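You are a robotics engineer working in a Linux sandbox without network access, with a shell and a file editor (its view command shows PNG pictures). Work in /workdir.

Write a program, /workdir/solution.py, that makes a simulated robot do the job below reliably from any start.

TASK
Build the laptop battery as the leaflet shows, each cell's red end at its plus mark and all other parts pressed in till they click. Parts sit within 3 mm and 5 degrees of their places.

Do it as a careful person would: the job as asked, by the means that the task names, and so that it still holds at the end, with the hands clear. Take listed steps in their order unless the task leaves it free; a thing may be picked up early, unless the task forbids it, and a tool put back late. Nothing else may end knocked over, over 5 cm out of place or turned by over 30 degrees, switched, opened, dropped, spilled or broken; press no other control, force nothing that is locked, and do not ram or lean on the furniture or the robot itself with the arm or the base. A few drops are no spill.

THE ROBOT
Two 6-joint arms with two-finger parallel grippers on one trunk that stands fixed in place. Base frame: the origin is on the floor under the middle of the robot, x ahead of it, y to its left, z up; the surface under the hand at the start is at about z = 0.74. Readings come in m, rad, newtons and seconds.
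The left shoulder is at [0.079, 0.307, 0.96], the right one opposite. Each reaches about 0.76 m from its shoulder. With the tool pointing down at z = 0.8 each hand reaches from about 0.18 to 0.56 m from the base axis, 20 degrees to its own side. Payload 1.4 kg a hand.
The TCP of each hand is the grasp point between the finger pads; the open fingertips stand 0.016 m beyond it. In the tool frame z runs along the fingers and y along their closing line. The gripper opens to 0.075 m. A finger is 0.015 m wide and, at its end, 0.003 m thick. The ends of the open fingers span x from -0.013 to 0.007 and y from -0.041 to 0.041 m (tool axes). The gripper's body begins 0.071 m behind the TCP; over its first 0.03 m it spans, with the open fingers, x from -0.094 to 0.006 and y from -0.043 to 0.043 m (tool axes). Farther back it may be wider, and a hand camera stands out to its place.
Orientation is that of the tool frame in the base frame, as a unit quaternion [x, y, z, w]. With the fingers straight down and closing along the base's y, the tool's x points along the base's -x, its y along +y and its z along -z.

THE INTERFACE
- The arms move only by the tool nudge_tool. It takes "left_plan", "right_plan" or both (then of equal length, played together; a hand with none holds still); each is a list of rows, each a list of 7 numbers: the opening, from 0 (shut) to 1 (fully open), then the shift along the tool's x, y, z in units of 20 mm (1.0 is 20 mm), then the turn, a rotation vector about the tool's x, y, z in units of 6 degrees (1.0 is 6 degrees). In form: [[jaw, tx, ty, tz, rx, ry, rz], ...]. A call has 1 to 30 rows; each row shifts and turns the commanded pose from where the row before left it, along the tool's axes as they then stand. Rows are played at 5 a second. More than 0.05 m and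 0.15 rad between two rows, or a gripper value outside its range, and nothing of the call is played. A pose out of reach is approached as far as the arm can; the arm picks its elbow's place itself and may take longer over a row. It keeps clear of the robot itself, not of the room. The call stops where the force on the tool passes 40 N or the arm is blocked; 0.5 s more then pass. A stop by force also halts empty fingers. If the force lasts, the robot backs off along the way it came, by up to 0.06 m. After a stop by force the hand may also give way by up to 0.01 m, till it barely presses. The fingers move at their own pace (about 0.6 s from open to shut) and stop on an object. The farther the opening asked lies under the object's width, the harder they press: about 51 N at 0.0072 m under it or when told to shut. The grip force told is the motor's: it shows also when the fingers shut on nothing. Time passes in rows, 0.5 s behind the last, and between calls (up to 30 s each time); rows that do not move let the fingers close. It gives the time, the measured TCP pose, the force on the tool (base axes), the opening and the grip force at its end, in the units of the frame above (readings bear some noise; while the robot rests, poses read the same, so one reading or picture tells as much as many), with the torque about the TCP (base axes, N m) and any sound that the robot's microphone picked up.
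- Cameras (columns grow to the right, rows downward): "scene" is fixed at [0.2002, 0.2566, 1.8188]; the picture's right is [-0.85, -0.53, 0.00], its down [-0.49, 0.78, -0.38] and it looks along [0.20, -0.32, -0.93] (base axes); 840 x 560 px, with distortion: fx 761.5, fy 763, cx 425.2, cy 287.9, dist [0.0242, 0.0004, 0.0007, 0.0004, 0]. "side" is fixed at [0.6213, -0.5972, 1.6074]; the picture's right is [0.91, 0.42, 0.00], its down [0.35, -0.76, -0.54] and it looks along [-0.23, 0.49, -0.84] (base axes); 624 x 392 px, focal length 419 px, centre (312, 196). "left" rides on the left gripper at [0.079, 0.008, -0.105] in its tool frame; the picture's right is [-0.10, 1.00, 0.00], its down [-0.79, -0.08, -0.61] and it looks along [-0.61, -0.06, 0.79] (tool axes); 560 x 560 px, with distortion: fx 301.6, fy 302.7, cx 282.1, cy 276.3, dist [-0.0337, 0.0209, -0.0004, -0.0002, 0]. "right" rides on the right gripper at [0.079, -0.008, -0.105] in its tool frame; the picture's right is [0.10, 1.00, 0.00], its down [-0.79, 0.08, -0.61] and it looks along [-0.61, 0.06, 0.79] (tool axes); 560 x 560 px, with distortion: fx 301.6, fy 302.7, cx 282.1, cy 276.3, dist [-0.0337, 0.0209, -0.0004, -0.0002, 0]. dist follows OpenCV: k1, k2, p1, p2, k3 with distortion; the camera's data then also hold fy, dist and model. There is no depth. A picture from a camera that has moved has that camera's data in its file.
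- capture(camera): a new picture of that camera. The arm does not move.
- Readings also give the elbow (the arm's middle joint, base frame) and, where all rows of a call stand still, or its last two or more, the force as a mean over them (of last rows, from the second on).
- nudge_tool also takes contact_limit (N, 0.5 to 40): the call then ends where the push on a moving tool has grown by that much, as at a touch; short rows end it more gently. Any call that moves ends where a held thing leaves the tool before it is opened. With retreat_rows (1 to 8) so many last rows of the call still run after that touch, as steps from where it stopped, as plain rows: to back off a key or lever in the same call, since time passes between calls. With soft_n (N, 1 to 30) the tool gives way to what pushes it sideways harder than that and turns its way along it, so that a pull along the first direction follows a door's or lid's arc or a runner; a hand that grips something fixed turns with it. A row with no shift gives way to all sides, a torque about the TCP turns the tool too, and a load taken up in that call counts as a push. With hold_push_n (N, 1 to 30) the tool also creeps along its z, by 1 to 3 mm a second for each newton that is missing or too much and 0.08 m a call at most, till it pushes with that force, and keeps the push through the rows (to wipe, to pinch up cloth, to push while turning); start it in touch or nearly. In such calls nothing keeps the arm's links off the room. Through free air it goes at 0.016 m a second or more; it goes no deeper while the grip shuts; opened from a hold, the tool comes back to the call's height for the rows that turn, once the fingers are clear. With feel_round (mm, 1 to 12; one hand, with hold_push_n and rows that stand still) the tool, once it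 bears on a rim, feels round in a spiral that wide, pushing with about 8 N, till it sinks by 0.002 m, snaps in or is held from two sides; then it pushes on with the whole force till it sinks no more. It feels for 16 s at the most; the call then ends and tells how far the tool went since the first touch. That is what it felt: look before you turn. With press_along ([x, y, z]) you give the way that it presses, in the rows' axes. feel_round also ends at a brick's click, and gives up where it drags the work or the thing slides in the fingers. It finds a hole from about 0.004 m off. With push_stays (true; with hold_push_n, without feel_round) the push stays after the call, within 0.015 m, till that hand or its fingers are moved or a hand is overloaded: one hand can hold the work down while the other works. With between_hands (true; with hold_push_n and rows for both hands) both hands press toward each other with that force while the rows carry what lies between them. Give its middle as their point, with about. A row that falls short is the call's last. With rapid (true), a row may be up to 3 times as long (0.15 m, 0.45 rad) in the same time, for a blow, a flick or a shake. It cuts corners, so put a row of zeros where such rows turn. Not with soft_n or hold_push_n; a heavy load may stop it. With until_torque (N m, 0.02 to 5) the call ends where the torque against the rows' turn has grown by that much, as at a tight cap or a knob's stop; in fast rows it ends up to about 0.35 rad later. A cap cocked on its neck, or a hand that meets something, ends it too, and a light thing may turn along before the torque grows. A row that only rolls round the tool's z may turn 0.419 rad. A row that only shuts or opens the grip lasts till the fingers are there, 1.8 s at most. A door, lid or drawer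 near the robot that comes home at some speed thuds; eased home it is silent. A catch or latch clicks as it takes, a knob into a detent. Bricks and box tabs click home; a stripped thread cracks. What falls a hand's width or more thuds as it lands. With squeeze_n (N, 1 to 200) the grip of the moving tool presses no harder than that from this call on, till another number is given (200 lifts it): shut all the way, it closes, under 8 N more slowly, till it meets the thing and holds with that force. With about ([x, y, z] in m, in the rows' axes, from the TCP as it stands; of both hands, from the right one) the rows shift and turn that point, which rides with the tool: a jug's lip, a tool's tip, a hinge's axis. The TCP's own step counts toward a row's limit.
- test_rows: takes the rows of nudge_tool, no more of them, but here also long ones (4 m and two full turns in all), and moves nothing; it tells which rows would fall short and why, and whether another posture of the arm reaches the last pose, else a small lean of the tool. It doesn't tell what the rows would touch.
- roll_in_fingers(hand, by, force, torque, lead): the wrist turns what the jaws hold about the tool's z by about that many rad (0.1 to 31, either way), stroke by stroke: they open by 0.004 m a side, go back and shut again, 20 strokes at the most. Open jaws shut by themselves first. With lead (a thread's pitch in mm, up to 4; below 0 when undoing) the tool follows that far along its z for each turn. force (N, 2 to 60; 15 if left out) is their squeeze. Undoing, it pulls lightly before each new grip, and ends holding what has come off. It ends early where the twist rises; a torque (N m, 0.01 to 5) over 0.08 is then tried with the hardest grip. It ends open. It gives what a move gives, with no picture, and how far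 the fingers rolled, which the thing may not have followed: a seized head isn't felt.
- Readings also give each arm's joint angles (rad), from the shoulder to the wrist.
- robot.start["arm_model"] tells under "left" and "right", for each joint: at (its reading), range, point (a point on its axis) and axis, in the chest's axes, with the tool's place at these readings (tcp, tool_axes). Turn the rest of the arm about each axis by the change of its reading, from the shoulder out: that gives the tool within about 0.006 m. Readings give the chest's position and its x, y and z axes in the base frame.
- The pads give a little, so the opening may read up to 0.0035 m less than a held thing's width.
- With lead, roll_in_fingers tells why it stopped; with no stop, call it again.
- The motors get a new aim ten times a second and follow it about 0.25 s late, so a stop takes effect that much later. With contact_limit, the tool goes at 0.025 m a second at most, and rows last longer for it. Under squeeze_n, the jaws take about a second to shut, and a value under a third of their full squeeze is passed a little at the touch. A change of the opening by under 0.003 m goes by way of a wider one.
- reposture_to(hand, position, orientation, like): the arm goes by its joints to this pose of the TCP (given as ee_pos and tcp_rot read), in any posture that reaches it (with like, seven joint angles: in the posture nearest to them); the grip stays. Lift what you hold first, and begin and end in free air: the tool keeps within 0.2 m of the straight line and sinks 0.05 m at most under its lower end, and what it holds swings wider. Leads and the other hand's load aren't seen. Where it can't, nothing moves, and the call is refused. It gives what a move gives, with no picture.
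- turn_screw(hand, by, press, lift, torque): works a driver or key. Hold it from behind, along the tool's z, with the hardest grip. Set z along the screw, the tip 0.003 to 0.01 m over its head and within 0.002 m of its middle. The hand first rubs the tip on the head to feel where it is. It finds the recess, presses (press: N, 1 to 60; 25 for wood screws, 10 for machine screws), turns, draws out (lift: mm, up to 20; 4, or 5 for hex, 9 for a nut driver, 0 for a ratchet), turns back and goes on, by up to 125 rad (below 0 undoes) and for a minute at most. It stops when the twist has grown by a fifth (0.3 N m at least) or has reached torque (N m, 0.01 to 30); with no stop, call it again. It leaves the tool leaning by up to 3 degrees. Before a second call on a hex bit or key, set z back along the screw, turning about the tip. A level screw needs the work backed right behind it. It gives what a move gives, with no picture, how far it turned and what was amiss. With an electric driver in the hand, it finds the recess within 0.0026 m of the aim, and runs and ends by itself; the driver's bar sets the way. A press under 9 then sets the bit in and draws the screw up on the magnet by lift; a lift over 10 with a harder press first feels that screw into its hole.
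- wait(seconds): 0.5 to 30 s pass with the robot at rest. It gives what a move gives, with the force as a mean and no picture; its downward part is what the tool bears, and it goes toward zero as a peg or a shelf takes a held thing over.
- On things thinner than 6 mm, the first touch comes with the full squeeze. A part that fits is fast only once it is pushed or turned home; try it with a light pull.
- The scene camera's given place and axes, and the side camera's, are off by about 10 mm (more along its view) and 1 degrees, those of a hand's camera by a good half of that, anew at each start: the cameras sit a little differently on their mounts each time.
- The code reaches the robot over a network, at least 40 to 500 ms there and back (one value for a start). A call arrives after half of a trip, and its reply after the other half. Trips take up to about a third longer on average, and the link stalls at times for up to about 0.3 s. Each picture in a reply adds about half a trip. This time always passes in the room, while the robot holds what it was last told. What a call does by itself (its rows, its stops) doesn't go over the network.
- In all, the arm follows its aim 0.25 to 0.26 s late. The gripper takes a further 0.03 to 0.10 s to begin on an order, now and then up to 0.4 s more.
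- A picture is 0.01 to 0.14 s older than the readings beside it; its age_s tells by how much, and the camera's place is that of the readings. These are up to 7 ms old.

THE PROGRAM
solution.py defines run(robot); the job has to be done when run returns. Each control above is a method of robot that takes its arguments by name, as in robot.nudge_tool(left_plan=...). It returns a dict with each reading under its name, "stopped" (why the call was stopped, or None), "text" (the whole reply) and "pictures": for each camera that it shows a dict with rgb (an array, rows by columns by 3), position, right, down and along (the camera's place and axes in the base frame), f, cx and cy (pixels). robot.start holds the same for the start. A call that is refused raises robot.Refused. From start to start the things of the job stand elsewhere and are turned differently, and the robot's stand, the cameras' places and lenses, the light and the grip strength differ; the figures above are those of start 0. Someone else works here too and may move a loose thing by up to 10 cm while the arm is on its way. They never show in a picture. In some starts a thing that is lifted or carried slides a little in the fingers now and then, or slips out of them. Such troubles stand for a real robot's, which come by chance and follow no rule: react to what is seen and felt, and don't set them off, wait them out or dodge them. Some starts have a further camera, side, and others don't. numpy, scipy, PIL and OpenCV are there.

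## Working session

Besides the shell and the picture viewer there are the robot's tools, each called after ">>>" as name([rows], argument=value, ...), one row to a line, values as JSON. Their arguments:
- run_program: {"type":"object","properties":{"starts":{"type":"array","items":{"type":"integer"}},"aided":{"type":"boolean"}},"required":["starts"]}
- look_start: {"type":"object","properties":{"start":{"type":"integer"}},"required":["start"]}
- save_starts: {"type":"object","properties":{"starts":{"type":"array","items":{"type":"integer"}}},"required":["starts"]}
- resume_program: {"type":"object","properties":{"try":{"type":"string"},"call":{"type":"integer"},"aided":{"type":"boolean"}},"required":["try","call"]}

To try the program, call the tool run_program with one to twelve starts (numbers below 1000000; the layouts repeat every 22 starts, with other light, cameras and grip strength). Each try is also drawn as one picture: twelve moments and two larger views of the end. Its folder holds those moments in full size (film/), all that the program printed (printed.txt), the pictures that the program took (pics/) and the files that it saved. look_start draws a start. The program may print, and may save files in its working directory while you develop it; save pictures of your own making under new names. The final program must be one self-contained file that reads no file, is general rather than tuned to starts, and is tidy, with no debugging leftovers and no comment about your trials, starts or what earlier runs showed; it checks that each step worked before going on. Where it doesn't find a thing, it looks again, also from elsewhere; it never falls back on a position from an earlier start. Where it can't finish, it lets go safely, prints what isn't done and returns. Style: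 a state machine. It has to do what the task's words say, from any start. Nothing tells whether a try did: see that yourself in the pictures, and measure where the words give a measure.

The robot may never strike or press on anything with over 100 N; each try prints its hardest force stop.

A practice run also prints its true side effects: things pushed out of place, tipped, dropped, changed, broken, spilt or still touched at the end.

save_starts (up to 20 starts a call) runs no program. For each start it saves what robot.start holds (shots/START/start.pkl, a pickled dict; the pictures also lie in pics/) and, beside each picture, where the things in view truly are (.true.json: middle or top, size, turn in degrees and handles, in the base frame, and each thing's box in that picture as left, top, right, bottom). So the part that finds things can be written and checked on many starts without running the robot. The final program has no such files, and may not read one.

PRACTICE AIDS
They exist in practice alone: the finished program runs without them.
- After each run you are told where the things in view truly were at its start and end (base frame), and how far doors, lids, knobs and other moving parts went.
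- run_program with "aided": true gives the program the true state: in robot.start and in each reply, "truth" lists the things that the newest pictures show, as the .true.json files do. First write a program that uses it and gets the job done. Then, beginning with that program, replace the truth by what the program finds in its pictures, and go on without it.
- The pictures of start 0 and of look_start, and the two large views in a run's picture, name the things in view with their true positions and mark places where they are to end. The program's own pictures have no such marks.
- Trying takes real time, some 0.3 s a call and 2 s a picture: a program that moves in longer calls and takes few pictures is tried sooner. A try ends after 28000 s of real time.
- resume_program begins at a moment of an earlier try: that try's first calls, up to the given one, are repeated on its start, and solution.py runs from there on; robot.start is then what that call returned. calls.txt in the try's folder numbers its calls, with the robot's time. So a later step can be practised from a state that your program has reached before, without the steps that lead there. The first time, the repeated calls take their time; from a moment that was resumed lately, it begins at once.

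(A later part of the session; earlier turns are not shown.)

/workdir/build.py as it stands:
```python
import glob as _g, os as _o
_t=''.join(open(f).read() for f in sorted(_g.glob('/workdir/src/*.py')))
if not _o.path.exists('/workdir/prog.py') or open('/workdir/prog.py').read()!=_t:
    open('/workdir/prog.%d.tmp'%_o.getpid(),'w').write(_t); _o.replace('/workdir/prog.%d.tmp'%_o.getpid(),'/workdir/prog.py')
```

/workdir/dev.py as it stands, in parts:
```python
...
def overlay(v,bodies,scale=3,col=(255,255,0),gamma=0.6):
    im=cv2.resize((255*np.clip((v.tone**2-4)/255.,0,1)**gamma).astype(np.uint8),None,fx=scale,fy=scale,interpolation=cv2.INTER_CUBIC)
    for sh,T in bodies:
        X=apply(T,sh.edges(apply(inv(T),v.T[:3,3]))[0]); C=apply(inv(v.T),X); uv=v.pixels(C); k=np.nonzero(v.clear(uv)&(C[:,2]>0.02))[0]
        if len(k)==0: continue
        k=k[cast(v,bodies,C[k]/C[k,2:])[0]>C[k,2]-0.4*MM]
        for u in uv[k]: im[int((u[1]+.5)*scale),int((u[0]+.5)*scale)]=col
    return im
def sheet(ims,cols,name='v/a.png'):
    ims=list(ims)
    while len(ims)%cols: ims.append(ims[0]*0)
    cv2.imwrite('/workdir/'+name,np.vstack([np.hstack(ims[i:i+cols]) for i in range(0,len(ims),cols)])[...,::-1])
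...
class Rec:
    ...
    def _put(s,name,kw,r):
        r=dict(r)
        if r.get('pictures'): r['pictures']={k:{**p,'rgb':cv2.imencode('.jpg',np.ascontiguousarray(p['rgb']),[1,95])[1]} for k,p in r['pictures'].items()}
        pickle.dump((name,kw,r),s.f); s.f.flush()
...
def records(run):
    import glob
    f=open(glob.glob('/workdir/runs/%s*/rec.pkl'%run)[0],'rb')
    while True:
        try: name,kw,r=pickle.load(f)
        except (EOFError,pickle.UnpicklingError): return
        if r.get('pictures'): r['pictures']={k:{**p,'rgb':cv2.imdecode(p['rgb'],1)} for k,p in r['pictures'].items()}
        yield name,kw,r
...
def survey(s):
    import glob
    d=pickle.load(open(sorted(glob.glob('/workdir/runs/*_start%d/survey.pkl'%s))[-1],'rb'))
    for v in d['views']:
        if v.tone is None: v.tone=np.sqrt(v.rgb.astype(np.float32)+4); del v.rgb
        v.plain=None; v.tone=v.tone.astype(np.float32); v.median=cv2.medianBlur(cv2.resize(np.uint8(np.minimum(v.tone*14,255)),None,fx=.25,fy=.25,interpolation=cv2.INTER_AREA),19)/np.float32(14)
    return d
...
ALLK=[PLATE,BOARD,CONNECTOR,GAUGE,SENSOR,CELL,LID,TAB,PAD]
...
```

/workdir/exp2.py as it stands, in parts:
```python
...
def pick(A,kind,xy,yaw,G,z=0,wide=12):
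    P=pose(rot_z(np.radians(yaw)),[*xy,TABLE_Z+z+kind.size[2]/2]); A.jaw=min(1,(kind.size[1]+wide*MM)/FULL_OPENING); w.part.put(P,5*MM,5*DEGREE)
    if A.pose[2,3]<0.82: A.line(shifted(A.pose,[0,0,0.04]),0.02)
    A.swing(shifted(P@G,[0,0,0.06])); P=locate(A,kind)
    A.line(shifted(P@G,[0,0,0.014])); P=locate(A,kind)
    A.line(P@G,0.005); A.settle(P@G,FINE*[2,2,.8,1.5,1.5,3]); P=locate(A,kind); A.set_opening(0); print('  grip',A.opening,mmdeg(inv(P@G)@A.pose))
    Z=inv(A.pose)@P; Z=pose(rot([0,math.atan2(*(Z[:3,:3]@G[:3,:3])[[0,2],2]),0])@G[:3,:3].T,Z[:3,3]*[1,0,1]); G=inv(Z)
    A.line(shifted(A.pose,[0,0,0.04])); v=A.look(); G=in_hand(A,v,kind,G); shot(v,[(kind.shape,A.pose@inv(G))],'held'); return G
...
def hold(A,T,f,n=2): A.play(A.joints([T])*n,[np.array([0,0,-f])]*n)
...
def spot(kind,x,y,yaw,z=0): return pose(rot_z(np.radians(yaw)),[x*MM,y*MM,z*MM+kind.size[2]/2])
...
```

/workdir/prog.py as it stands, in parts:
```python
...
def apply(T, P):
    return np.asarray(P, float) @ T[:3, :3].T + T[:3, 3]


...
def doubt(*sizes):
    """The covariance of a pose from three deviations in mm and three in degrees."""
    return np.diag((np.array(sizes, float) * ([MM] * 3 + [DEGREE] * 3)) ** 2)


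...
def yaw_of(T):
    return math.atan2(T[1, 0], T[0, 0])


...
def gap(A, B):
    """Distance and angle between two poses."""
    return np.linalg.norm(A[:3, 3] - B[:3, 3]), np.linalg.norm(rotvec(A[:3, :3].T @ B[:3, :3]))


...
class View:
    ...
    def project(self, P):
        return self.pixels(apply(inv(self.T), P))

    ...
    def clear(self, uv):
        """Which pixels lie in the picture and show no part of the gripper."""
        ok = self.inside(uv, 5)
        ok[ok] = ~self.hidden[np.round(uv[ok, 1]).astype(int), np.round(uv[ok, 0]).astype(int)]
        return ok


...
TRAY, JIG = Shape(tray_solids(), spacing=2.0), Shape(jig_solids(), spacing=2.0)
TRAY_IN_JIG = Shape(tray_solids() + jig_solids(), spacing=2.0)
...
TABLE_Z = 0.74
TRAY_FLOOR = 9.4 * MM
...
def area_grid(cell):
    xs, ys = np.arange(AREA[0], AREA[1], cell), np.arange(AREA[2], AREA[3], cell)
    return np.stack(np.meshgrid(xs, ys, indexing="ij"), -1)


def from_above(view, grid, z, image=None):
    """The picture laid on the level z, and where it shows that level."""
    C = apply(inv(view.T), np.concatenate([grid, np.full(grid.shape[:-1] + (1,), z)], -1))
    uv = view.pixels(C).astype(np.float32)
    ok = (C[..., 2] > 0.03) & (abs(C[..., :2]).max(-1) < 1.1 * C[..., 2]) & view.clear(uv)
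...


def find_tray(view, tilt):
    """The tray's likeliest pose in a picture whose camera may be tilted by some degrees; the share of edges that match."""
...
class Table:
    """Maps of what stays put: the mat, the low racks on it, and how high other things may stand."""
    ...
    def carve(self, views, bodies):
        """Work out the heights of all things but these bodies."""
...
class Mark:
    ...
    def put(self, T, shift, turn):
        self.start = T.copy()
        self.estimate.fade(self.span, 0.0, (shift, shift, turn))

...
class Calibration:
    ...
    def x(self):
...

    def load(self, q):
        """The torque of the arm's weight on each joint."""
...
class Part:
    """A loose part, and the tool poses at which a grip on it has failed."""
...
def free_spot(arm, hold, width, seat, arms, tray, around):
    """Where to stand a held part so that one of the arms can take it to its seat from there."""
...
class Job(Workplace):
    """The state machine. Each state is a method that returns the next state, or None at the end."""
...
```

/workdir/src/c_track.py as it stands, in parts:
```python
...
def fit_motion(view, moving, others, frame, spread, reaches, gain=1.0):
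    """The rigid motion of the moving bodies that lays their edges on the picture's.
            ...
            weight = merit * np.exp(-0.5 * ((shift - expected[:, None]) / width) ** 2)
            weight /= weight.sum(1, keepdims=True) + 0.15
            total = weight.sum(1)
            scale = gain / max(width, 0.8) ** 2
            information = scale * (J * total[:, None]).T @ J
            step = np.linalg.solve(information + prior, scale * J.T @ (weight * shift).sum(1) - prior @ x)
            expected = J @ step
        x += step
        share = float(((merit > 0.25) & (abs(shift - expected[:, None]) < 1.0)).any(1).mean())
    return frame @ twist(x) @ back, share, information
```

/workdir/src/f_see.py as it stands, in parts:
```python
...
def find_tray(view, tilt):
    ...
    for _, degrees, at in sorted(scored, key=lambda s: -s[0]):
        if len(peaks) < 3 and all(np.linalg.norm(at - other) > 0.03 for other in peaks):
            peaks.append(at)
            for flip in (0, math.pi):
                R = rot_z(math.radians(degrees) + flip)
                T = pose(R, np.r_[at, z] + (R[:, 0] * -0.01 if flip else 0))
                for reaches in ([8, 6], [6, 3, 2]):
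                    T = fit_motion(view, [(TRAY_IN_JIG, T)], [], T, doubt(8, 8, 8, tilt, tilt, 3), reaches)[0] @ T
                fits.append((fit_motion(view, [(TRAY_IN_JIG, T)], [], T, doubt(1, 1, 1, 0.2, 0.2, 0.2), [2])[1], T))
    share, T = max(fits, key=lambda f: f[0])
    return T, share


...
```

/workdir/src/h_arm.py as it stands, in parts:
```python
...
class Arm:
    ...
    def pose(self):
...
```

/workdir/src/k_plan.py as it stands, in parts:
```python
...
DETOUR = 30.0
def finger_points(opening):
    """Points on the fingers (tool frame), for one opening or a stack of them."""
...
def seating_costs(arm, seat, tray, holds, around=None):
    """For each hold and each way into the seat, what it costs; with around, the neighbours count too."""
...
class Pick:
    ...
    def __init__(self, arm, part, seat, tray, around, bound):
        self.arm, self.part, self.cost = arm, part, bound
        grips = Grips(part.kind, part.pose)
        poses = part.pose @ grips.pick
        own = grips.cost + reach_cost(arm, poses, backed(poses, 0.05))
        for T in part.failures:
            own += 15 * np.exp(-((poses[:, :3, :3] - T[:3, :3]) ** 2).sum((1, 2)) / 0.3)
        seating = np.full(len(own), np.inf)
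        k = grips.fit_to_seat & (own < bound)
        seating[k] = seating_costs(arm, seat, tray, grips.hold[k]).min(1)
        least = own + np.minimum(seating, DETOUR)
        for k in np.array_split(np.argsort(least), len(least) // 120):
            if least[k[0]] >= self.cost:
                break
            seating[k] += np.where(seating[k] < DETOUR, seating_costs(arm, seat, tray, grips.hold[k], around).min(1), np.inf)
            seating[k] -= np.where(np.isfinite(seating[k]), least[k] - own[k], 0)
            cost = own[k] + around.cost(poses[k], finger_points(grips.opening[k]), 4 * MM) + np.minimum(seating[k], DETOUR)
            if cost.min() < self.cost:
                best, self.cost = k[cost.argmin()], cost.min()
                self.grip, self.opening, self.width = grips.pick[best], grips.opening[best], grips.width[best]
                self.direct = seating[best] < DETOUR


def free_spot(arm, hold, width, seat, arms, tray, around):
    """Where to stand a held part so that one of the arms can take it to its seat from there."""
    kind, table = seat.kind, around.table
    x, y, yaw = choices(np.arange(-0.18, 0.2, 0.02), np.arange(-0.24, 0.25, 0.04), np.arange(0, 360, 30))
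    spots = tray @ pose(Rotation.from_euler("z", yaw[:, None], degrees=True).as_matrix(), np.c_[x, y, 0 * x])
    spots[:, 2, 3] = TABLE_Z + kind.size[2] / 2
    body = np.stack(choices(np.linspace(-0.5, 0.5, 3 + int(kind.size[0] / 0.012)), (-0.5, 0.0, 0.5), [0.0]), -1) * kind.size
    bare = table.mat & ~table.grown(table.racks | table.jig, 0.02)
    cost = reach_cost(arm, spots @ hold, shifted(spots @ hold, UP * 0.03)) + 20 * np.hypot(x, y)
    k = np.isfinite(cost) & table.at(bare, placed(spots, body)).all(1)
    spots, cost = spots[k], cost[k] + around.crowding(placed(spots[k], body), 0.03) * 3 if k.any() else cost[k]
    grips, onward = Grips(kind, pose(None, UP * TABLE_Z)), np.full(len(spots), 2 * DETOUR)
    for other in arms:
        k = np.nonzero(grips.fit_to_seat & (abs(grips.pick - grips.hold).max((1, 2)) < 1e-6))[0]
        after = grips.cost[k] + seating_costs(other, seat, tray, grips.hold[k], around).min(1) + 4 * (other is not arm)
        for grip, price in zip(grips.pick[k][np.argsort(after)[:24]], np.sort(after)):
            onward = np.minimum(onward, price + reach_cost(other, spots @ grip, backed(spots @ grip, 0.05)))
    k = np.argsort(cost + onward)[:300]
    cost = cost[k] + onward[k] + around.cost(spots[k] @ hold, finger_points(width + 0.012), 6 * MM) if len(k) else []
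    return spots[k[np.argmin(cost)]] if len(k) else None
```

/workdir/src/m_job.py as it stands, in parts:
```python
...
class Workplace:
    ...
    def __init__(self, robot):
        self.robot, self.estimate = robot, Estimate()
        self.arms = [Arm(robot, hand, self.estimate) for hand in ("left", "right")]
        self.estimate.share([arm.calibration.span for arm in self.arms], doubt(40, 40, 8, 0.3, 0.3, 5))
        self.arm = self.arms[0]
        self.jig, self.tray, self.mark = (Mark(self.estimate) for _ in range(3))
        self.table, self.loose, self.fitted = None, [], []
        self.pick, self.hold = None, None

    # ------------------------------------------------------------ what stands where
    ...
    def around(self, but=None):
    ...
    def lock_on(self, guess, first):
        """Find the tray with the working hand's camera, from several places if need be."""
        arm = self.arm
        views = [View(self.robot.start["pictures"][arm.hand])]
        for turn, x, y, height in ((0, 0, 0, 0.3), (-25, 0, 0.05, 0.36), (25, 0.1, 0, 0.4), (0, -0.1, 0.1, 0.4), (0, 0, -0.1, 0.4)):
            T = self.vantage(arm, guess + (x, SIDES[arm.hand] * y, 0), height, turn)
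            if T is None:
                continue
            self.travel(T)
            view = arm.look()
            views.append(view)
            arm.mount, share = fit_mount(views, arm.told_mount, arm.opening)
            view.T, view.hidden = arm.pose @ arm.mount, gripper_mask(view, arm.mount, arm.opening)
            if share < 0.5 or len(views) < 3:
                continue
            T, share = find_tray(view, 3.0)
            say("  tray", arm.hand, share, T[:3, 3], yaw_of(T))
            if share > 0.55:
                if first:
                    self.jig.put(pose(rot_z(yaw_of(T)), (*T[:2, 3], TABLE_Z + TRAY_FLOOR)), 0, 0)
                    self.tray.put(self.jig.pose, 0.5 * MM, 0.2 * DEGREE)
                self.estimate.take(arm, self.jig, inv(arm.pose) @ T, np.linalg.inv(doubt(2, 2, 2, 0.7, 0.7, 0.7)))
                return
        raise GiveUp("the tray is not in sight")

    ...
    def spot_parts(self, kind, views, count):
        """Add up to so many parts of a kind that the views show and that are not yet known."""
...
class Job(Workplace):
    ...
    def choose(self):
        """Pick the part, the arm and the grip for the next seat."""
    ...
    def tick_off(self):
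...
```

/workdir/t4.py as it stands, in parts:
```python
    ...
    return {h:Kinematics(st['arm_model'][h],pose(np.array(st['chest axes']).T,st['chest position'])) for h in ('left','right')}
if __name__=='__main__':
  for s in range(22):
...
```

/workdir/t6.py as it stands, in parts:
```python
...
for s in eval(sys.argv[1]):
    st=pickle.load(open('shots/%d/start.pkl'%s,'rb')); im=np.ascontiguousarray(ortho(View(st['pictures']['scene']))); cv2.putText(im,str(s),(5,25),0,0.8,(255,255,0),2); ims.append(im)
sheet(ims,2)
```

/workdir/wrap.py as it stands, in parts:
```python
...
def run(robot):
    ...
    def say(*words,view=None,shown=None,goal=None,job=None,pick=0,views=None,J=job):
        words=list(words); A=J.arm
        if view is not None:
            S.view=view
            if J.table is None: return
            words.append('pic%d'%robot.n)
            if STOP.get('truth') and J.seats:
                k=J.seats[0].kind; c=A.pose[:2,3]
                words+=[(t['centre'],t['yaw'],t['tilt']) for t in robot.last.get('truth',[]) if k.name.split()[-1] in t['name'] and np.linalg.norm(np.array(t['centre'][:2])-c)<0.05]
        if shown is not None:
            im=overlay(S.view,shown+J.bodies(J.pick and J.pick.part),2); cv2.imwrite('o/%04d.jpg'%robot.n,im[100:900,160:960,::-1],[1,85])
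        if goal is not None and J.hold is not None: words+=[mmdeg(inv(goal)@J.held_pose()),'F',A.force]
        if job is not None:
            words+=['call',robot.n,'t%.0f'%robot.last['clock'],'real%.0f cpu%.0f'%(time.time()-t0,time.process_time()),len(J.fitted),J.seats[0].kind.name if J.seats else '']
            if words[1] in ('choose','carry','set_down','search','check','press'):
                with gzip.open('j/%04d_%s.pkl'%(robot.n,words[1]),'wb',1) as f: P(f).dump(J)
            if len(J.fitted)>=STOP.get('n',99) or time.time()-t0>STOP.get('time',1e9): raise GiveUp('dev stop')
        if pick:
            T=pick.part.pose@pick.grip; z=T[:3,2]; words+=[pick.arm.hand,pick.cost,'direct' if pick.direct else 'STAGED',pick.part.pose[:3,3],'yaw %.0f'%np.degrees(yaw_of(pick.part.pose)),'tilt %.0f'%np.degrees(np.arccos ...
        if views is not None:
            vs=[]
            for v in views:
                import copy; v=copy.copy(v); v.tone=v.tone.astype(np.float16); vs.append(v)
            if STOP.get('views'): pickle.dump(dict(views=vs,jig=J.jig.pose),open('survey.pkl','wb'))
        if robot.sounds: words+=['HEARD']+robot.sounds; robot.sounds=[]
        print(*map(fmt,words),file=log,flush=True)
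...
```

```bash
cd /workdir; export OMP_NUM_THREADS=1; cat > t10.py <<'EOF'
exec(open('dev.py').read())
import os
class Fake:
    def __init__(s,n): s.start=pickle.load(open('shots/%d/start.pkl'%n,'rb'))
def offline(s):
    job=Job(Fake(s)); d=survey(s); job.jig.put(d['jig'],0,0); job.tray.put(d['jig'],0,0); views=d['views']
    f='/tmp/off%d.pkl'%s
    if os.path.exists(f):
        job.table,loose=pickle.load(open(f,'rb')); job.loose=[Part(ALLK[k],T) for k,T in loose]; return job
    job.table=Table(views,job.jig.pose); kinds=[x.kind for x in job.seats]
    for k in dict.fromkeys(kinds): job.spot_parts(k,views,kinds.count(k))
    job.table.carve(views,[(p.kind.shape,p.pose) for p in job.loose])
    pickle.dump((job.table,[(ALLK.index(p.kind),p.pose) for p in job.loose]),open(f,'wb')); return job
if __name__=='__main__':
  for s in map(int,sys.argv[1:]):
    job=offline(s); print('start',s,job.jig.pose[:2,3],np.degrees(yaw_of(job.jig.pose)))
    while job.seats:
        t0=time.time(); st=job.choose(); p=job.pick
        if p is None: print('  none',job.seats[0].kind.name); job.tick_off(); continue
        T=p.part.pose@p.grip
        print('  %-9s %5s cost %5.1f %s at %s tilt %2.0f toolyaw %4.0f open %.1f/%.1f along %3.0f  %.1fs'%(p.part.kind.name[-9:],p.arm.hand,p.cost,'direct' if p.direct else 'STAGED',p.part.pose[:2,3].round(3),np.degrees(np.arccos(-T[2,2])),np.degrees(np.arctan2(T[1,1],T[0,1]))-90,p.opening*1e3,p.width*1e3,apply(p.grip,[.001,0,.013])[0]*1e3,time.time()-t0))
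        job.arm=p.arm; job.loose.remove(p.part)
        if p.direct: job.tick_off()
        else:
            t0=time.time(); spot=free_spot(p.arm,p.grip,p.width,job.seats[0],job.arms,job.tray.pose,job.around())
            print('     spot',None if spot is None else (spot[:2,3].round(3),round(np.degrees(yaw_of(spot)))),'%.1fs'%(time.time()-t0))
            if spot is None or job.tries>3: job.tick_off()
            else: p.part.pose=spot; job.loose.append(p.part)
EOF
timeout 550 python t10.py 1 7
```

```text
start 1 [ 0.3631 -0.0534] -0.3690672648653815
  act plate right cost   0.0 direct at [ 0.343 -0.251] tilt  0 toolyaw    3 open 17.0/5.0 along   0  2.2s
  act plate right cost   0.0 direct at [ 0.292 -0.217] tilt  0 toolyaw   23 open 17.0/5.0 along  -0  1.4s
  act plate right cost  19.2 direct at [ 0.542 -0.223] tilt 30 toolyaw   -6 open 19.2/5.0 along   0  0.9s
  act plate right cost  47.2 direct at [ 0.424 -0.337] tilt  5 toolyaw   48 open 15.5/5.0 along   0  1.0s
  ion board right cost   3.3 direct at [ 0.211 -0.147] tilt  6 toolyaw   53 open 19.0/7.0 along   0  0.4s
  tor block right cost  25.9 direct at [ 0.364 -0.297] tilt 30 toolyaw  -11 open 19.0/7.0 along   0  0.8s
  rge gauge right cost   0.0 direct at [0.286 0.028] tilt  0 toolyaw  -26 open 19.0/7.0 along   0  0.1s
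  at sensor right cost   0.0 direct at [ 0.301 -0.174] tilt  0 toolyaw   -7 open 19.0/7.0 along   0  0.1s
  cell      right cost   3.3 direct at [0.261 0.066] tilt  6 toolyaw    2 open 30.0/18.0 along   0  2.1s
  cell       left cost   8.4 direct at [0.428 0.169] tilt  0 toolyaw  -90 open 30.0/18.0 along   0  1.8s
  cell       left cost  16.1 direct at [0.385 0.169] tilt  6 toolyaw  -91 open 30.0/18.0 along  -0  1.8s
  cell      right cost  16.5 direct at [0.341 0.214] tilt 30 toolyaw -264 open 30.0/18.0 along   0  1.4s
  cell       left cost  29.0 direct at [0.279 0.241] tilt 18 toolyaw -125 open 30.0/18.0 along  10  1.3s
  cell       left cost  22.7 direct at [0.538 0.201] tilt 24 toolyaw  -23 open 32.3/18.0 along   0  0.4s
  lid       right cost  58.9 direct at [ 0.526 -0.02 ] tilt  5 toolyaw -265 open 67.6/55.6 along  50  1.0s
  cking tab right cost  29.8 direct at [ 0.45  -0.107] tilt  0 toolyaw -237 open 26.0/14.0 along   0  0.9s
  cking tab right cost  29.8 direct at [ 0.29  -0.279] tilt  0 toolyaw   51 open 26.0/14.0 along  -0  0.2s
  grey pad  right cost   2.1 direct at [ 0.551 -0.324] tilt  0 toolyaw   82 open 25.4/11.2 along   0  0.2s
  grey pad   left cost   0.0 direct at [0.453 0.067] tilt  0 toolyaw  -51 open 23.2/11.2 along  -0  0.1s
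start 7 [ 0.5015 -0.0961] 0.6241663889372447
  act plate right cost   0.0 direct at [ 0.356 -0.337] tilt  0 toolyaw   43 open 17.0/5.0 along   0  1.1s
  act plate right cost   0.0 direct at [ 0.396 -0.151] tilt  0 toolyaw -251 open 17.0/5.0 along   0  0.8s
  act plate right cost   3.3 direct at [ 0.448 -0.017] tilt  6 toolyaw   61 open 17.0/5.0 along  -0  0.6s
  act plate right cost  90.9 STAGED at [ 0.772 -0.328] tilt 54 toolyaw    6 open 54.3/40.0 along   0  0.4s
     spot (array([ 0.422, -0.137]), 121) 0.4s
  act plate right cost   9.9 direct at [ 0.422 -0.137] tilt 18 toolyaw -239 open 17.0/5.0 along  -0  0.3s
  ion board right cost   8.7 direct at [ 0.344 -0.023] tilt  0 toolyaw   88 open 19.0/7.0 along  -0  0.3s
  tor block right cost   1.0 direct at [ 0.451 -0.268] tilt  0 toolyaw   53 open 19.0/7.0 along   0  0.3s
  rge gauge right cost   0.0 direct at [ 0.353 -0.27 ] tilt  0 toolyaw  -93 open 19.0/7.0 along  -0  0.1s
  at sensor right cost   3.3 direct at [0.378 0.072] tilt  6 toolyaw   52 open 19.0/7.0 along  -0  0.1s
  cell      right cost  10.7 direct at [0.35  0.132] tilt  8 toolyaw   22 open 32.3/18.0 along  -0  1.6s
  cell      right cost  20.5 direct at [0.486 0.126] tilt 30 toolyaw   87 open 30.0/18.0 along   0  2.0s
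  cell       left cost  30.0 STAGED at [0.523 0.125] tilt  0 toolyaw  -89 open 30.0/18.0 along  -0  2.1s
     spot (array([ 0.401, -0.017]), -149) 0.3s
  cell      right cost  12.8 direct at [ 0.401 -0.017] tilt nan toolyaw   31 open 30.0/18.0 along  -0  1.7s
  cell       left cost  33.5 direct at [0.569 0.132] tilt 18 toolyaw  -90 open 30.0/18.0 along  -0  1.5s
  cell       left cost  36.1 STAGED at [0.512 0.193] tilt  5 toolyaw   -2 open 30.0/18.0 along  -0  1.0s
     spot (array([ 0.401, -0.017]), 31) 0.4s
  cell       left cost  17.5 direct at [ 0.401 -0.017] tilt  6 toolyaw   31 open 30.0/18.0 along  -0  1.3s
  cell       left cost  47.2 STAGED at [0.43  0.197] tilt 19 toolyaw  -41 open 32.3/18.0 along   0  0.9s
     spot (array([ 0.381, -0.017]), -119) 0.6s
  cell      right cost   3.3 direct at [ 0.381 -0.017] tilt  6 toolyaw   61 open 30.0/18.0 along   0  0.5s
  lid       right cost  52.5 direct at [ 0.636 -0.058] tilt 24 toolyaw -102 open 66.9/55.6 along 100  0.3s
  cking tab right cost  29.8 direct at [ 0.351 -0.183] tilt  0 toolyaw   56 open 26.0/14.0 along  -0  0.5s
  cking tab right cost  34.5 STAGED at [ 0.515 -0.295] tilt 18 toolyaw  -51 open 26.0/14.0 along   0  0.1s
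     spot (array([ 0.401, -0.097]), 121) 0.2s
  cking tab right cost  30.0 STAGED at [ 0.401 -0.097] tilt  0 toolyaw -239 open 26.0/14.0 along   0  0.3s
     spot (array([ 0.401, -0.097]), -59) 0.2s
  cking tab right cost  30.0 STAGED at [ 0.401 -0.097] tilt  0 toolyaw  -59 open 26.0/14.0 along   0  0.3s
     spot (array([ 0.401, -0.097]), -59) 0.2s
  cking tab right cost  30.0 STAGED at [ 0.401 -0.097] tilt  0 toolyaw  -59 open 26.0/14.0 along   0  0.3s
     spot (array([ 0.401, -0.097]), -59) 0.2s
  grey pad  right cost   0.0 direct at [ 0.434 -0.059] tilt  0 toolyaw   42 open 23.2/11.2 along  -0  0.2s
  grey pad   left cost  42.5 STAGED at [0.465 0.197] tilt 30 toolyaw  -98 open 32.0/20.0 along  -0  0.2s
     spot (array([ 0.421, -0.097]), 121) 0.1s
  grey pad   left cost   9.9 direct at [ 0.421 -0.097] tilt 18 toolyaw  -59 open 23.2/11.2 along   0  0.1s/workdir/prog.py:1423: RuntimeWarning: invalid value encountered in subtract
  seating[k] -= np.where(np.isfinite(seating[k]), least[k] - own[k], 0)
/workdir/t10.py:21: RuntimeWarning: invalid value encountered in arccos
  print('  %-9s %5s cost %5.1f %s at %s tilt %2.0f toolyaw %4.0f open %.1f/%.1f along %3.0f  %.1fs'%(p.part.kind.name[-9:],p.arm.hand,p.cost,'direct' if p.direct else 'STAGED',p.part.pose[:2,3].round(3),np.degrees(np.arccos(-T[2,2])),np.degrees(np.arctan2(T[1,1],T[0,1]))-90,p.opening*1e3,p.width*1e3,apply(p.grip,[.001,0,.013])[0]*1e3,time.time()-t0))
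```

```bash
cd /workdir; python - <<'EOF'
import re
s=open('src/k_plan.py').read()
old=s[s.index("        seating = np.full(len(own), np.inf)"):s.index("def free_spot")]
new='''        least = np.full(len(own), DETOUR)
        k = grips.fit_to_seat & (own < bound)
        least[k] = np.minimum(seating_costs(arm, seat, tray, grips.hold[k]).min(1), DETOUR)
        for k in np.array_split(np.argsort(own + least), len(least) // 120):
            if (own + least)[k[0]] >= self.cost:
                break
            seating = np.where(least[k] < DETOUR, seating_costs(arm, seat, tray, grips.hold[k], around).min(1), np.inf)
            cost = own[k] + around.cost(poses[k], finger_points(grips.opening[k]), 4 * MM) + np.minimum(seating, DETOUR)
            if cost.min() < self.cost:
                best, self.cost, self.direct = k[cost.argmin()], cost.min(), seating[cost.argmin()] < DETOUR
                self.grip, self.opening, self.width = grips.pick[best], grips.opening[best], grips.width[best]


'''
s=s.replace(old,new); open('src/k_plan.py','w').write(s)
s=open('src/m_job.py').read()
s=s.replace("self.pick, self.hold = None, None\n","self.pick, self.hold, self.pressing = None, None, None\n"); open('src/m_job.py','w').write(s)
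EOF
sed -i 's/np.arccos(-z\[2\])/np.arccos(min(1,-z[2]))/' wrap.py; echo "dict(n=8,truth=1,views=1,time=900)" > opts.txt; cat solution.py
```

```text
exec(open('/workdir/wrap.py').read())
```

>>> run_program(starts=[0,3], aided=true)

```text
start 0: the program ran to its end; ended at 94 s after 68 calls; force stops 0; side effects: none; picture: runs/022_start0/film.png
truly, at the start (base frame, m): green cell middle [0.304, 0.064, 0.749], turned 171.0 degrees; green cell middle [0.314, -0.044, 0.749], turned -85.0 degrees; green cell middle [0.434, 0.125, 0.753], turned -90.0 degrees; green cell middle [0.476, 0.125, 0.753], turned -90.0 degrees; green cell middle [0.518, 0.125, 0.753], turned -90.0 degrees; green cell middle [0.683, 0.191, 0.749], turned 89.0 degrees; orange contact plate middle [0.373, -0.202, 0.749], turned 42.0 degrees; orange contact plate middle [0.392, -0.037, 0.749], turned 162.0 degrees; orange contact plate middle [0.542, -0.192, 0.749], turned 68.0 degrees; orange contact plate middle [0.317, -0.175, 0.749], turned 106.0 degrees; green protection board middle [0.506, -0.289, 0.748], turned 63.0 degrees; white connector block middle [0.528, -0.008, 0.749], turned -97.0 degrees; blue charge gauge middle [0.392, -0.277, 0.748], turned -4.0 degrees; yellow heat sensor middle [0.507, 0.188, 0.748], turned -55.0 degrees; black battery lid middle [0.594, -0.05, 0.749], turned -87.0 degrees; red locking tab middle [0.287, -0.219, 0.748], turned 129.0 degrees
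truly, at the end (base frame, m): green cell middle [0.304, 0.064, 0.749], turned 171.0 degrees; green cell middle [0.314, -0.044, 0.749], turned -85.0 degrees; green cell middle [0.434, 0.125, 0.753], turned -90.0 degrees; green cell middle [0.476, 0.125, 0.753], turned -90.0 degrees; green cell middle [0.518, 0.125, 0.753], turned -90.0 degrees; green cell middle [0.683, 0.191, 0.749], turned 89.0 degrees; orange contact plate middle [0.373, -0.202, 0.749], turned 42.0 degrees; orange contact plate middle [0.392, -0.037, 0.749], turned 162.0 degrees; orange contact plate middle [0.542, -0.192, 0.749], turned 68.0 degrees; orange contact plate middle [0.317, -0.175, 0.749], turned 106.0 degrees; green protection board middle [0.506, -0.289, 0.748], turned 63.0 degrees; white connector block middle [0.528, -0.008, 0.749], turned -97.0 degrees; blue charge gauge middle [0.392, -0.277, 0.748], turned -4.0 degrees; yellow heat sensor middle [0.507, 0.188, 0.748], turned -55.0 degrees; black battery lid middle [0.594, -0.05, 0.749], turned -87.0 degrees; red locking tab middle [0.287, -0.219, 0.748], turned 129.0 degrees
  return np.nanmean(a, axis, out=out, keepdims=keepdims)
/workdir/prog.py:201: RuntimeWarning: invalid value encountered in cast
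  small = cv2.resize(np.uint8(np.minimum(self.tone * 14, 255)), None, fx=0.25, fy=0.25, interpolation=cv2.INTER_AREA)
              ~~~~~^^^^^^^^^^^^^^^^^^^^^^
  File "/workdir/prog.py", line 875, in __init__
    extent = self.in_jig[bare & (label == np.bincount(label[bare]).argmax())]
                                          ~~~~~~~~~~~~~~~~~~~~~~~~~~~~~~~^^
ValueError: attempt to get argmax of an empty sequence

fitted 0 calls 68 real 104

start 3: the program ran to its end; ended at 152 s after 92 calls; force stops 0; side effects: none; picture: runs/022_start3/film.png
truly, at the start (base frame, m): green cell middle [0.245, 0.287, 0.749], turned 41.0 degrees; green cell middle [0.32, 0.327, 0.751], turned 88.0 degrees; green cell middle [0.384, 0.275, 0.753], turned -90.0 degrees; green cell middle [0.426, 0.275, 0.753], turned -90.0 degrees; green cell middle [0.468, 0.275, 0.753], turned -90.0 degrees; green cell middle [0.579, 0.242, 0.749], turned 26.0 degrees; orange contact plate middle [0.461, 0.011, 0.749], turned 159.0 degrees; orange contact plate middle [0.345, 0.029, 0.749], turned 161.0 degrees; orange contact plate middle [0.614, 0.145, 0.749], turned 138.0 degrees; orange contact plate middle [0.426, -0.139, 0.749], turned -21.0 degrees; green protection board middle [0.367, -0.209, 0.748], turned 10.0 degrees; white connector block middle [0.31, -0.016, 0.749], turned 101.0 degrees; blue charge gauge middle [0.257, -0.23, 0.748], turned 24.0 degrees; yellow heat sensor middle [0.325, 0.168, 0.748], turned 85.0 degrees; black battery lid middle [0.53, 0.071, 0.749], turned -86.0 degrees; red locking tab middle [0.25, -0.05, 0.748], turned -7.0 degrees
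truly, at the end (base frame, m): green cell middle [0.245, 0.287, 0.749], turned 41.0 degrees; green cell middle [0.32, 0.327, 0.751], turned 88.0 degrees; green cell middle [0.384, 0.275, 0.753], turned -90.0 degrees; green cell middle [0.426, 0.275, 0.753], turned -90.0 degrees; green cell middle [0.468, 0.275, 0.753], turned -90.0 degrees; green cell middle [0.579, 0.242, 0.749], turned 26.0 degrees; orange contact plate middle [0.461, 0.011, 0.749], turned 159.0 degrees; orange contact plate middle [0.345, 0.029, 0.749], turned 161.0 degrees; orange contact plate middle [0.614, 0.145, 0.749], turned 138.0 degrees; orange contact plate middle [0.426, -0.139, 0.749], turned -21.0 degrees; green protection board middle [0.367, -0.209, 0.748], turned 10.0 degrees; white connector block middle [0.31, -0.016, 0.749], turned 101.0 degrees; blue charge gauge middle [0.257, -0.23, 0.748], turned 24.0 degrees; yellow heat sensor middle [0.325, 0.168, 0.748], turned 85.0 degrees; black battery lid middle [0.53, 0.071, 0.749], turned -86.0 degrees; red locking tab middle [0.25, -0.05, 0.748], turned -7.0 degrees
Traceback (most recent call last):
  File "<string>", line 51, in run
  File "/workdir/prog.py", line 1728, in run
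    say("STATE", state.__name__, job=self)
    ~~~^^^^^^^^^^^^^^^^^^^^^^^^^^^^^^^^^^^
  File "<string>", line 37, in say
KeyError: 'clock'

fitted 0 calls 92 real 182
```

```bash
cd /workdir; cat runs/022_start0/log.txt | cut -c1-200; echo; cat runs/022_start3/log.txt | cut -c1-250
```

```text
STATE survey call 0 t0 real0 cpu1 0 contact plate
  tray right 0.957 [0.455 -0.099 0.751] -0.0174
  tray left 0.778 [0.378 -0.476 0.763] -0.173
  views
Traceback (most recent call last):
  File "<string>", line 51, in run
  File "/workdir/prog.py", line 1730, in run
    state = state()
  File "/workdir/prog.py", line 1750, in survey
    self.table = Table(views, self.jig.pose)
                 ~~~~~^^^^^^^^^^^^^^^^^^^^^^
  File "/workdir/prog.py", line 875, in __init__
    extent = self.in_jig[bare & (label == np.bincount(label[bare]).argmax())]
                                          ~~~~~~~~~~~~~~~~~~~~~~~~~~~~~~~^^
ValueError: attempt to get argmax of an empty sequence

STATE survey call 0 t0 real0 cpu0 0 contact plate
  tray right 0.895 [0.393 0.046 0.747] -0.0179
  tray left 0.69 [0.395 0.032 0.760] -0.0124
  views
  found contact plate [(np.float64(0.81), [0.411, -0.142], 68), (np.float64(0.72), [0.333, 0.028], 70), (np.float64(0.68), [0.448, 0.007], 68), (np.float64(0.68), [0.603, 0.137], 47), (np.float64(0.07), [0.397, -0.409], 13)]
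  found protection board [(np.float64(0.69), [0.35, -0.21], 9), (np.float64(0.07), [0.455, 0.266], 89)]
  found connector block [(np.float64(0.53), [0.298, -0.017], 99), (np.float64(0.08), [0.277, 0.336], 179)]
  found charge gauge [(np.float64(0.71), [0.241, -0.229], 24), (np.float64(0.13), [0.214, -0.057], 89)]
  found heat sensor [(np.float64(0.76), [0.315, 0.166], 83)]
  found cell [(np.float64(0.71), [0.569, 0.234], 26), (np.float64(0.68), [0.376, 0.27], -91), (np.float64(0.63), [0.46, 0.269], -91), (np.float64(0.61), [0.418, 0.269], -91), (np.float64(0.56), [0.312, 0.322], 86), (np.float64(0.56), [0.237, 0.284], 
  found lid [(np.float64(0.83), [0.517, 0.065], -87), (np.float64(0.01), [0.727, 0.034], 84)]
  found locking tab [(np.float64(0.89), [0.589, -0.237], 160), (np.float64(0.77), [0.237, -0.05], 81), (np.float64(0.16), [0.312, -0.35], 40)]
  found grey pad [(np.float64(0.72), [0.673, -0.17], 152), (np.float64(0.27), [0.145, -0.222], -171), (np.float64(0.22), [0.374, -0.204], -172)]
Traceback (most recent call last):
  File "<string>", line 51, in run
  File "/workdir/prog.py", line 1728, in run
    say("STATE", state.__name__, job=self)
    ~~~^^^^^^^^^^^^^^^^^^^^^^^^^^^^^^^^^^^
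  File "<string>", line 37, in say
KeyError: 'clock'
```

```bash
cd /workdir; export OMP_NUM_THREADS=1; cat > t11.py <<'EOF'
exec(open('dev.py').read())
ims=[]
for i,(n,kw,r) in enumerate(records(sys.argv[1])):
    if n=='capture' and int(sys.argv[2])<=i<=int(sys.argv[3]):
        im=cv2.resize(r['pictures'][kw['camera']]['rgb'],None,fx=0.6,fy=0.6,interpolation=cv2.INTER_AREA); cv2.putText(im,'%d %s'%(i,kw['camera']),(5,15),0,0.5,(255,255,0)); ims.append(im)
print(len(ims)); sheet(ims[:12],4)
EOF
python t11.py 022_start0 44 70
```

```text
12
```

View /workdir/v/a.png

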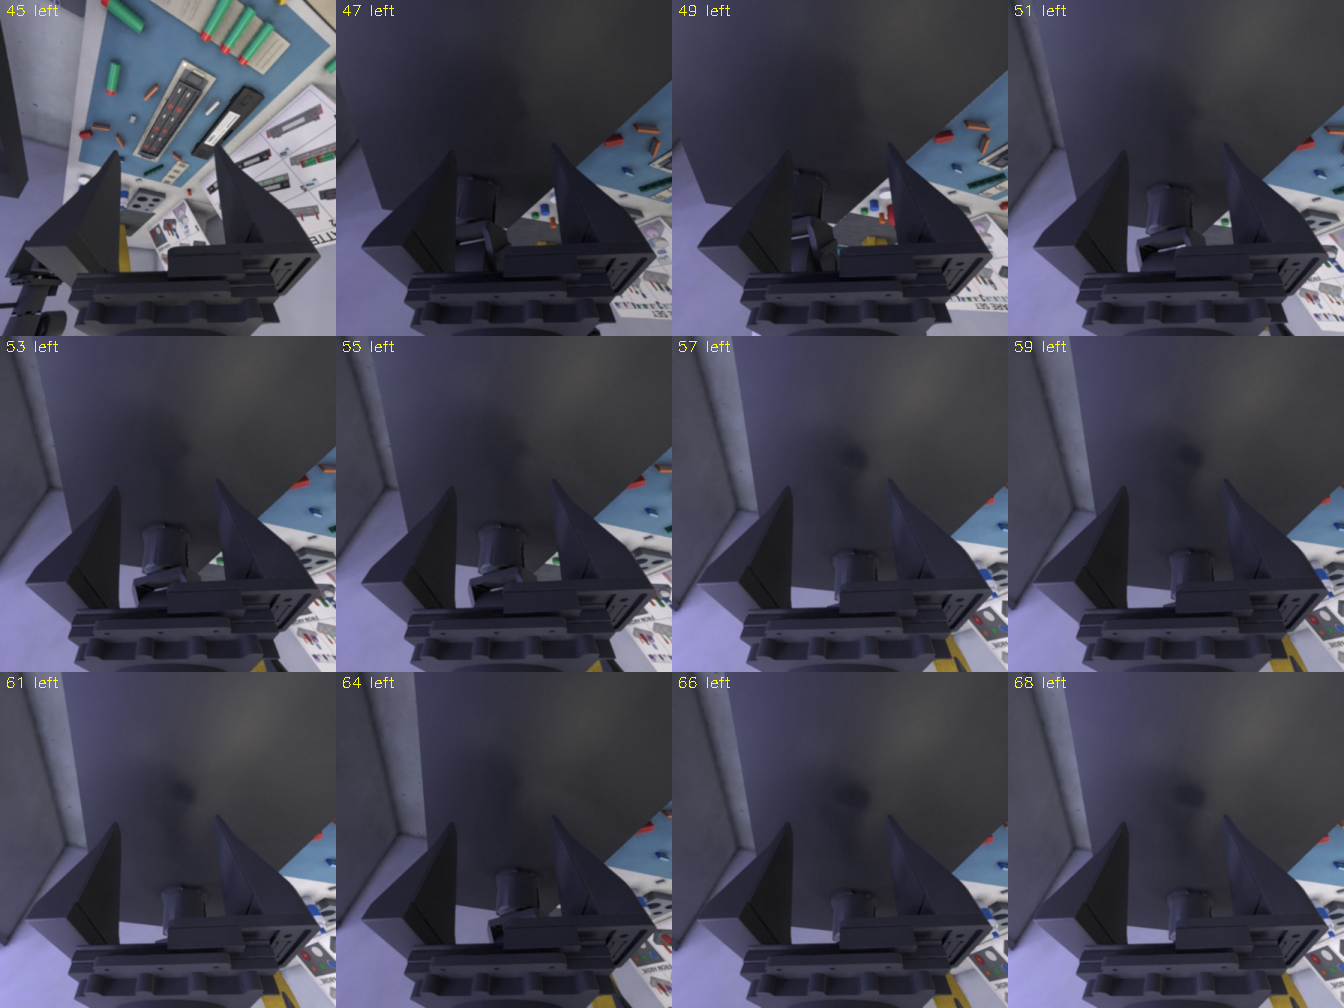

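```bash
cd /workdir; export OMP_NUM_THREADS=1; cat >> dev.py <<'EOF'
class Replay:
    "plays a recorded run back to the program"
    class Refused(Exception): pass
    def __init__(s,run): s.it=records(run); s.start=next(s.it)[2]; s.n=0
    def __getattr__(s,name):
        def call(**kw):
            n,k,r=next(s.it); s.n+=1; assert n==name,(s.n,n,name); return r
        return call
EOF
cat > t12.py <<'EOF'
exec(open('dev.py').read())
R=Replay('022_start0'); job=Job(R); ft=prog.find_tray; fm=prog.fit_motion
def f(view,tilt):
    if R.n>40:
        pickle.dump(view,open('/tmp/v.pkl','wb')); print(R.n,view.T[:3,3]); sys.exit()
    return ft(view,tilt)
prog.find_tray=f
job.survey()
EOF
python t12.py; cat > t13.py <<'EOF'
exec(open('dev.py').read())
v=pickle.load(open('/tmp/v.pkl','rb')); fm=prog.fit_motion
def g(view,mov,o,T,sp,r):
    out=fm(view,mov,o,T,sp,r); print(T[:3,3],round(np.degrees(yaw_of(T))),r,out[1]); return out
prog.fit_motion=g
T,s=find_tray(v,3.0)
top,ok=from_above(v,area_grid(0.0025),TABLE_Z+TRAY_FLOOR); top[~ok]=0
a=overlay(v,[(TRAY_IN_JIG,T)],1); b=np.zeros_like(a); b[:top.shape[0],:top.shape[1]]=np.clip(top**2,0,255); sheet([a,b],2)
EOF
python t13.py
```

```text
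45 [0.336  0.1578 1.1   ]
[ 0.4725 -0.1025  0.7494] 0 [8, 6] 0.7374213836477987
[ 0.4723 -0.101   0.7522] 1 [6, 3, 2] 0.7903469079939668
[ 0.4725 -0.1014  0.7513] 1 [2] 0.7468553459119497
[ 0.4825 -0.1025  0.7494] 180 [8, 6] 0.5872274143302181
[ 0.4826 -0.1014  0.7514] -179 [6, 3, 2] 0.6934749620637329
[ 0.4827 -0.1015  0.7509] -179 [2] 0.5990639625585024
[ 0.2575 -0.1925  0.7494] 176 [8, 6] 0.032407407407407406
[ 0.2599 -0.1943  0.7555] 176 [6, 3, 2] 0.06
[ 0.2611 -0.1914  0.7549] 177 [2] 0.03426791277258567
[ 0.2475 -0.1918  0.7494] -4 [8, 6] 0.04945904173106646
[ 0.2482 -0.1904  0.7533] -3 [6, 3, 2] 0.048582995951417005
[ 0.251  -0.1885  0.7523] -2 [2] 0.032507739938080496
[ 0.3775 -0.4625  0.7494] 164 [8, 6] 0.2733812949640288
[ 0.3878 -0.4711  0.7617] 166 [6, 3, 2] 0.2571428571428571
[ 0.3895 -0.4765  0.764 ] 171 [2] 0.7
[ 0.3679 -0.4597  0.7494] -16 [8, 6] 0.2785714285714286
[ 0.3782 -0.4684  0.7619] -14 [6, 3, 2] 0.24285714285714285
[ 0.3795 -0.4741  0.7645] -9 [2] 0.7
```

View /workdir/v/a.png

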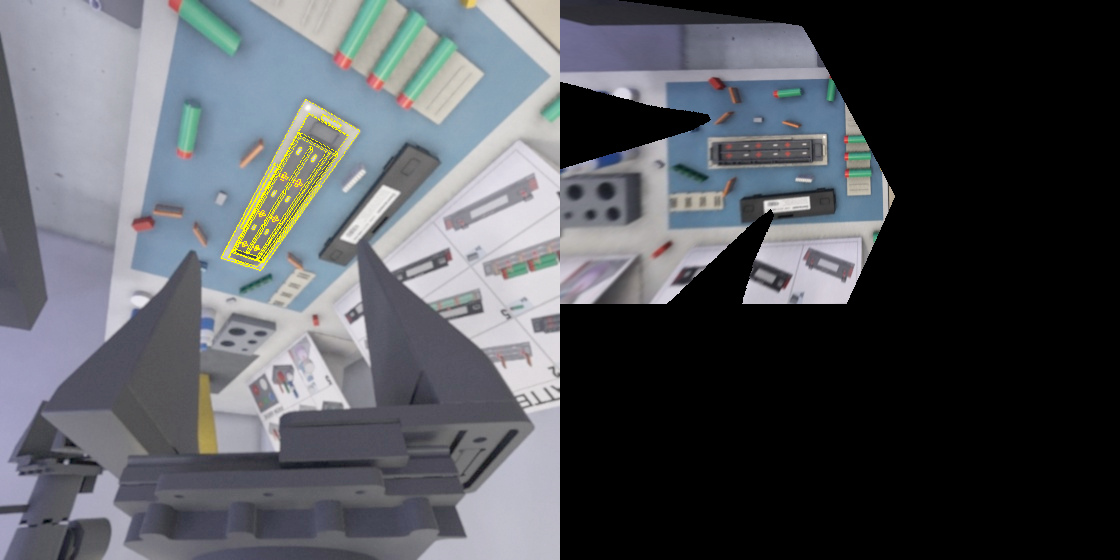

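```bash
cd /workdir; export OMP_NUM_THREADS=1; python - <<'EOF'
s=open('src/c_track.py').read()
s=s.replace("share = float(((merit > 0.25) & (abs(shift - expected[:, None]) < 1.0)).any(1).mean())","share = ((merit > 0.25) & (abs(shift - expected[:, None]) < 1.0)).any(1).sum() / max(len(merit), 40)")
open('src/c_track.py','w').write(s)
s=open('src/f_see.py').read()
s=s.replace("""                fits.append((fit_motion(view, [(TRAY_IN_JIG, T)], [], T, doubt(1, 1, 1, 0.2, 0.2, 0.2), [2])[1], T))
""","""                share = fit_motion(view, [(TRAY_IN_JIG, T)], [], T, doubt(1, 1, 1, 0.2, 0.2, 0.2), [2])[1]
                fits.append((share * min(1.0, 1.5 * view.clear(view.project(apply(T, TRAY.points))).mean()), T))
""")
open('src/f_see.py','w').write(s)
s=open('src/m_job.py').read()
s=s.replace("            if share > 0.55:\n                if first:","            if share > 0.55 and (first or gap(T, self.jig.pose)[0] < 0.1 and gap(T, self.jig.pose)[1] < 0.5):\n                if first:")
open('src/m_job.py','w').write(s)
exec(open('dev.py').read())
for n,k,r in records('022_start3'):
    if n!='start': print(n,[k for k in r]); 
    if n=='capture': break
EOF
sed -i "s/'t%.0f'%robot.last\['clock'\],//" wrap.py
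```

```text
nudge_tool ['stopped', 'text', 'clock', 'left_ee_pos', 'left_tcp_rot', 'left_force', 'left_mean force', 'left_moment', 'left_opening', 'left_gripper_force', 'left_joint angles', 'left_elbow', 'right_ee_pos', 'right_tcp_rot', 'right_force', 'right_mean force', 'right_moment', 'right_opening', 'right_gripper_force', 'right_joint angles', 'right_elbow', "left joints allow a turn about the tool's z of", 'chest position', 'chest axes', 'truth', 'pictures']
nudge_tool ['stopped', 'text', 'clock', 'left_ee_pos', 'left_tcp_rot', 'left_force', 'left_mean force', 'left_moment', 'left_opening', 'left_gripper_force', 'left_joint angles', 'left_elbow', 'right_ee_pos', 'right_tcp_rot', 'right_force', 'right_mean force', 'right_moment', 'right_opening', 'right_gripper_force', 'right_joint angles', 'right_elbow', "right joints allow a turn about the tool's z of", 'chest position', 'chest axes', 'truth', 'pictures']
capture ['stopped', 'text', 'taken', 'truth', 'pictures']
```

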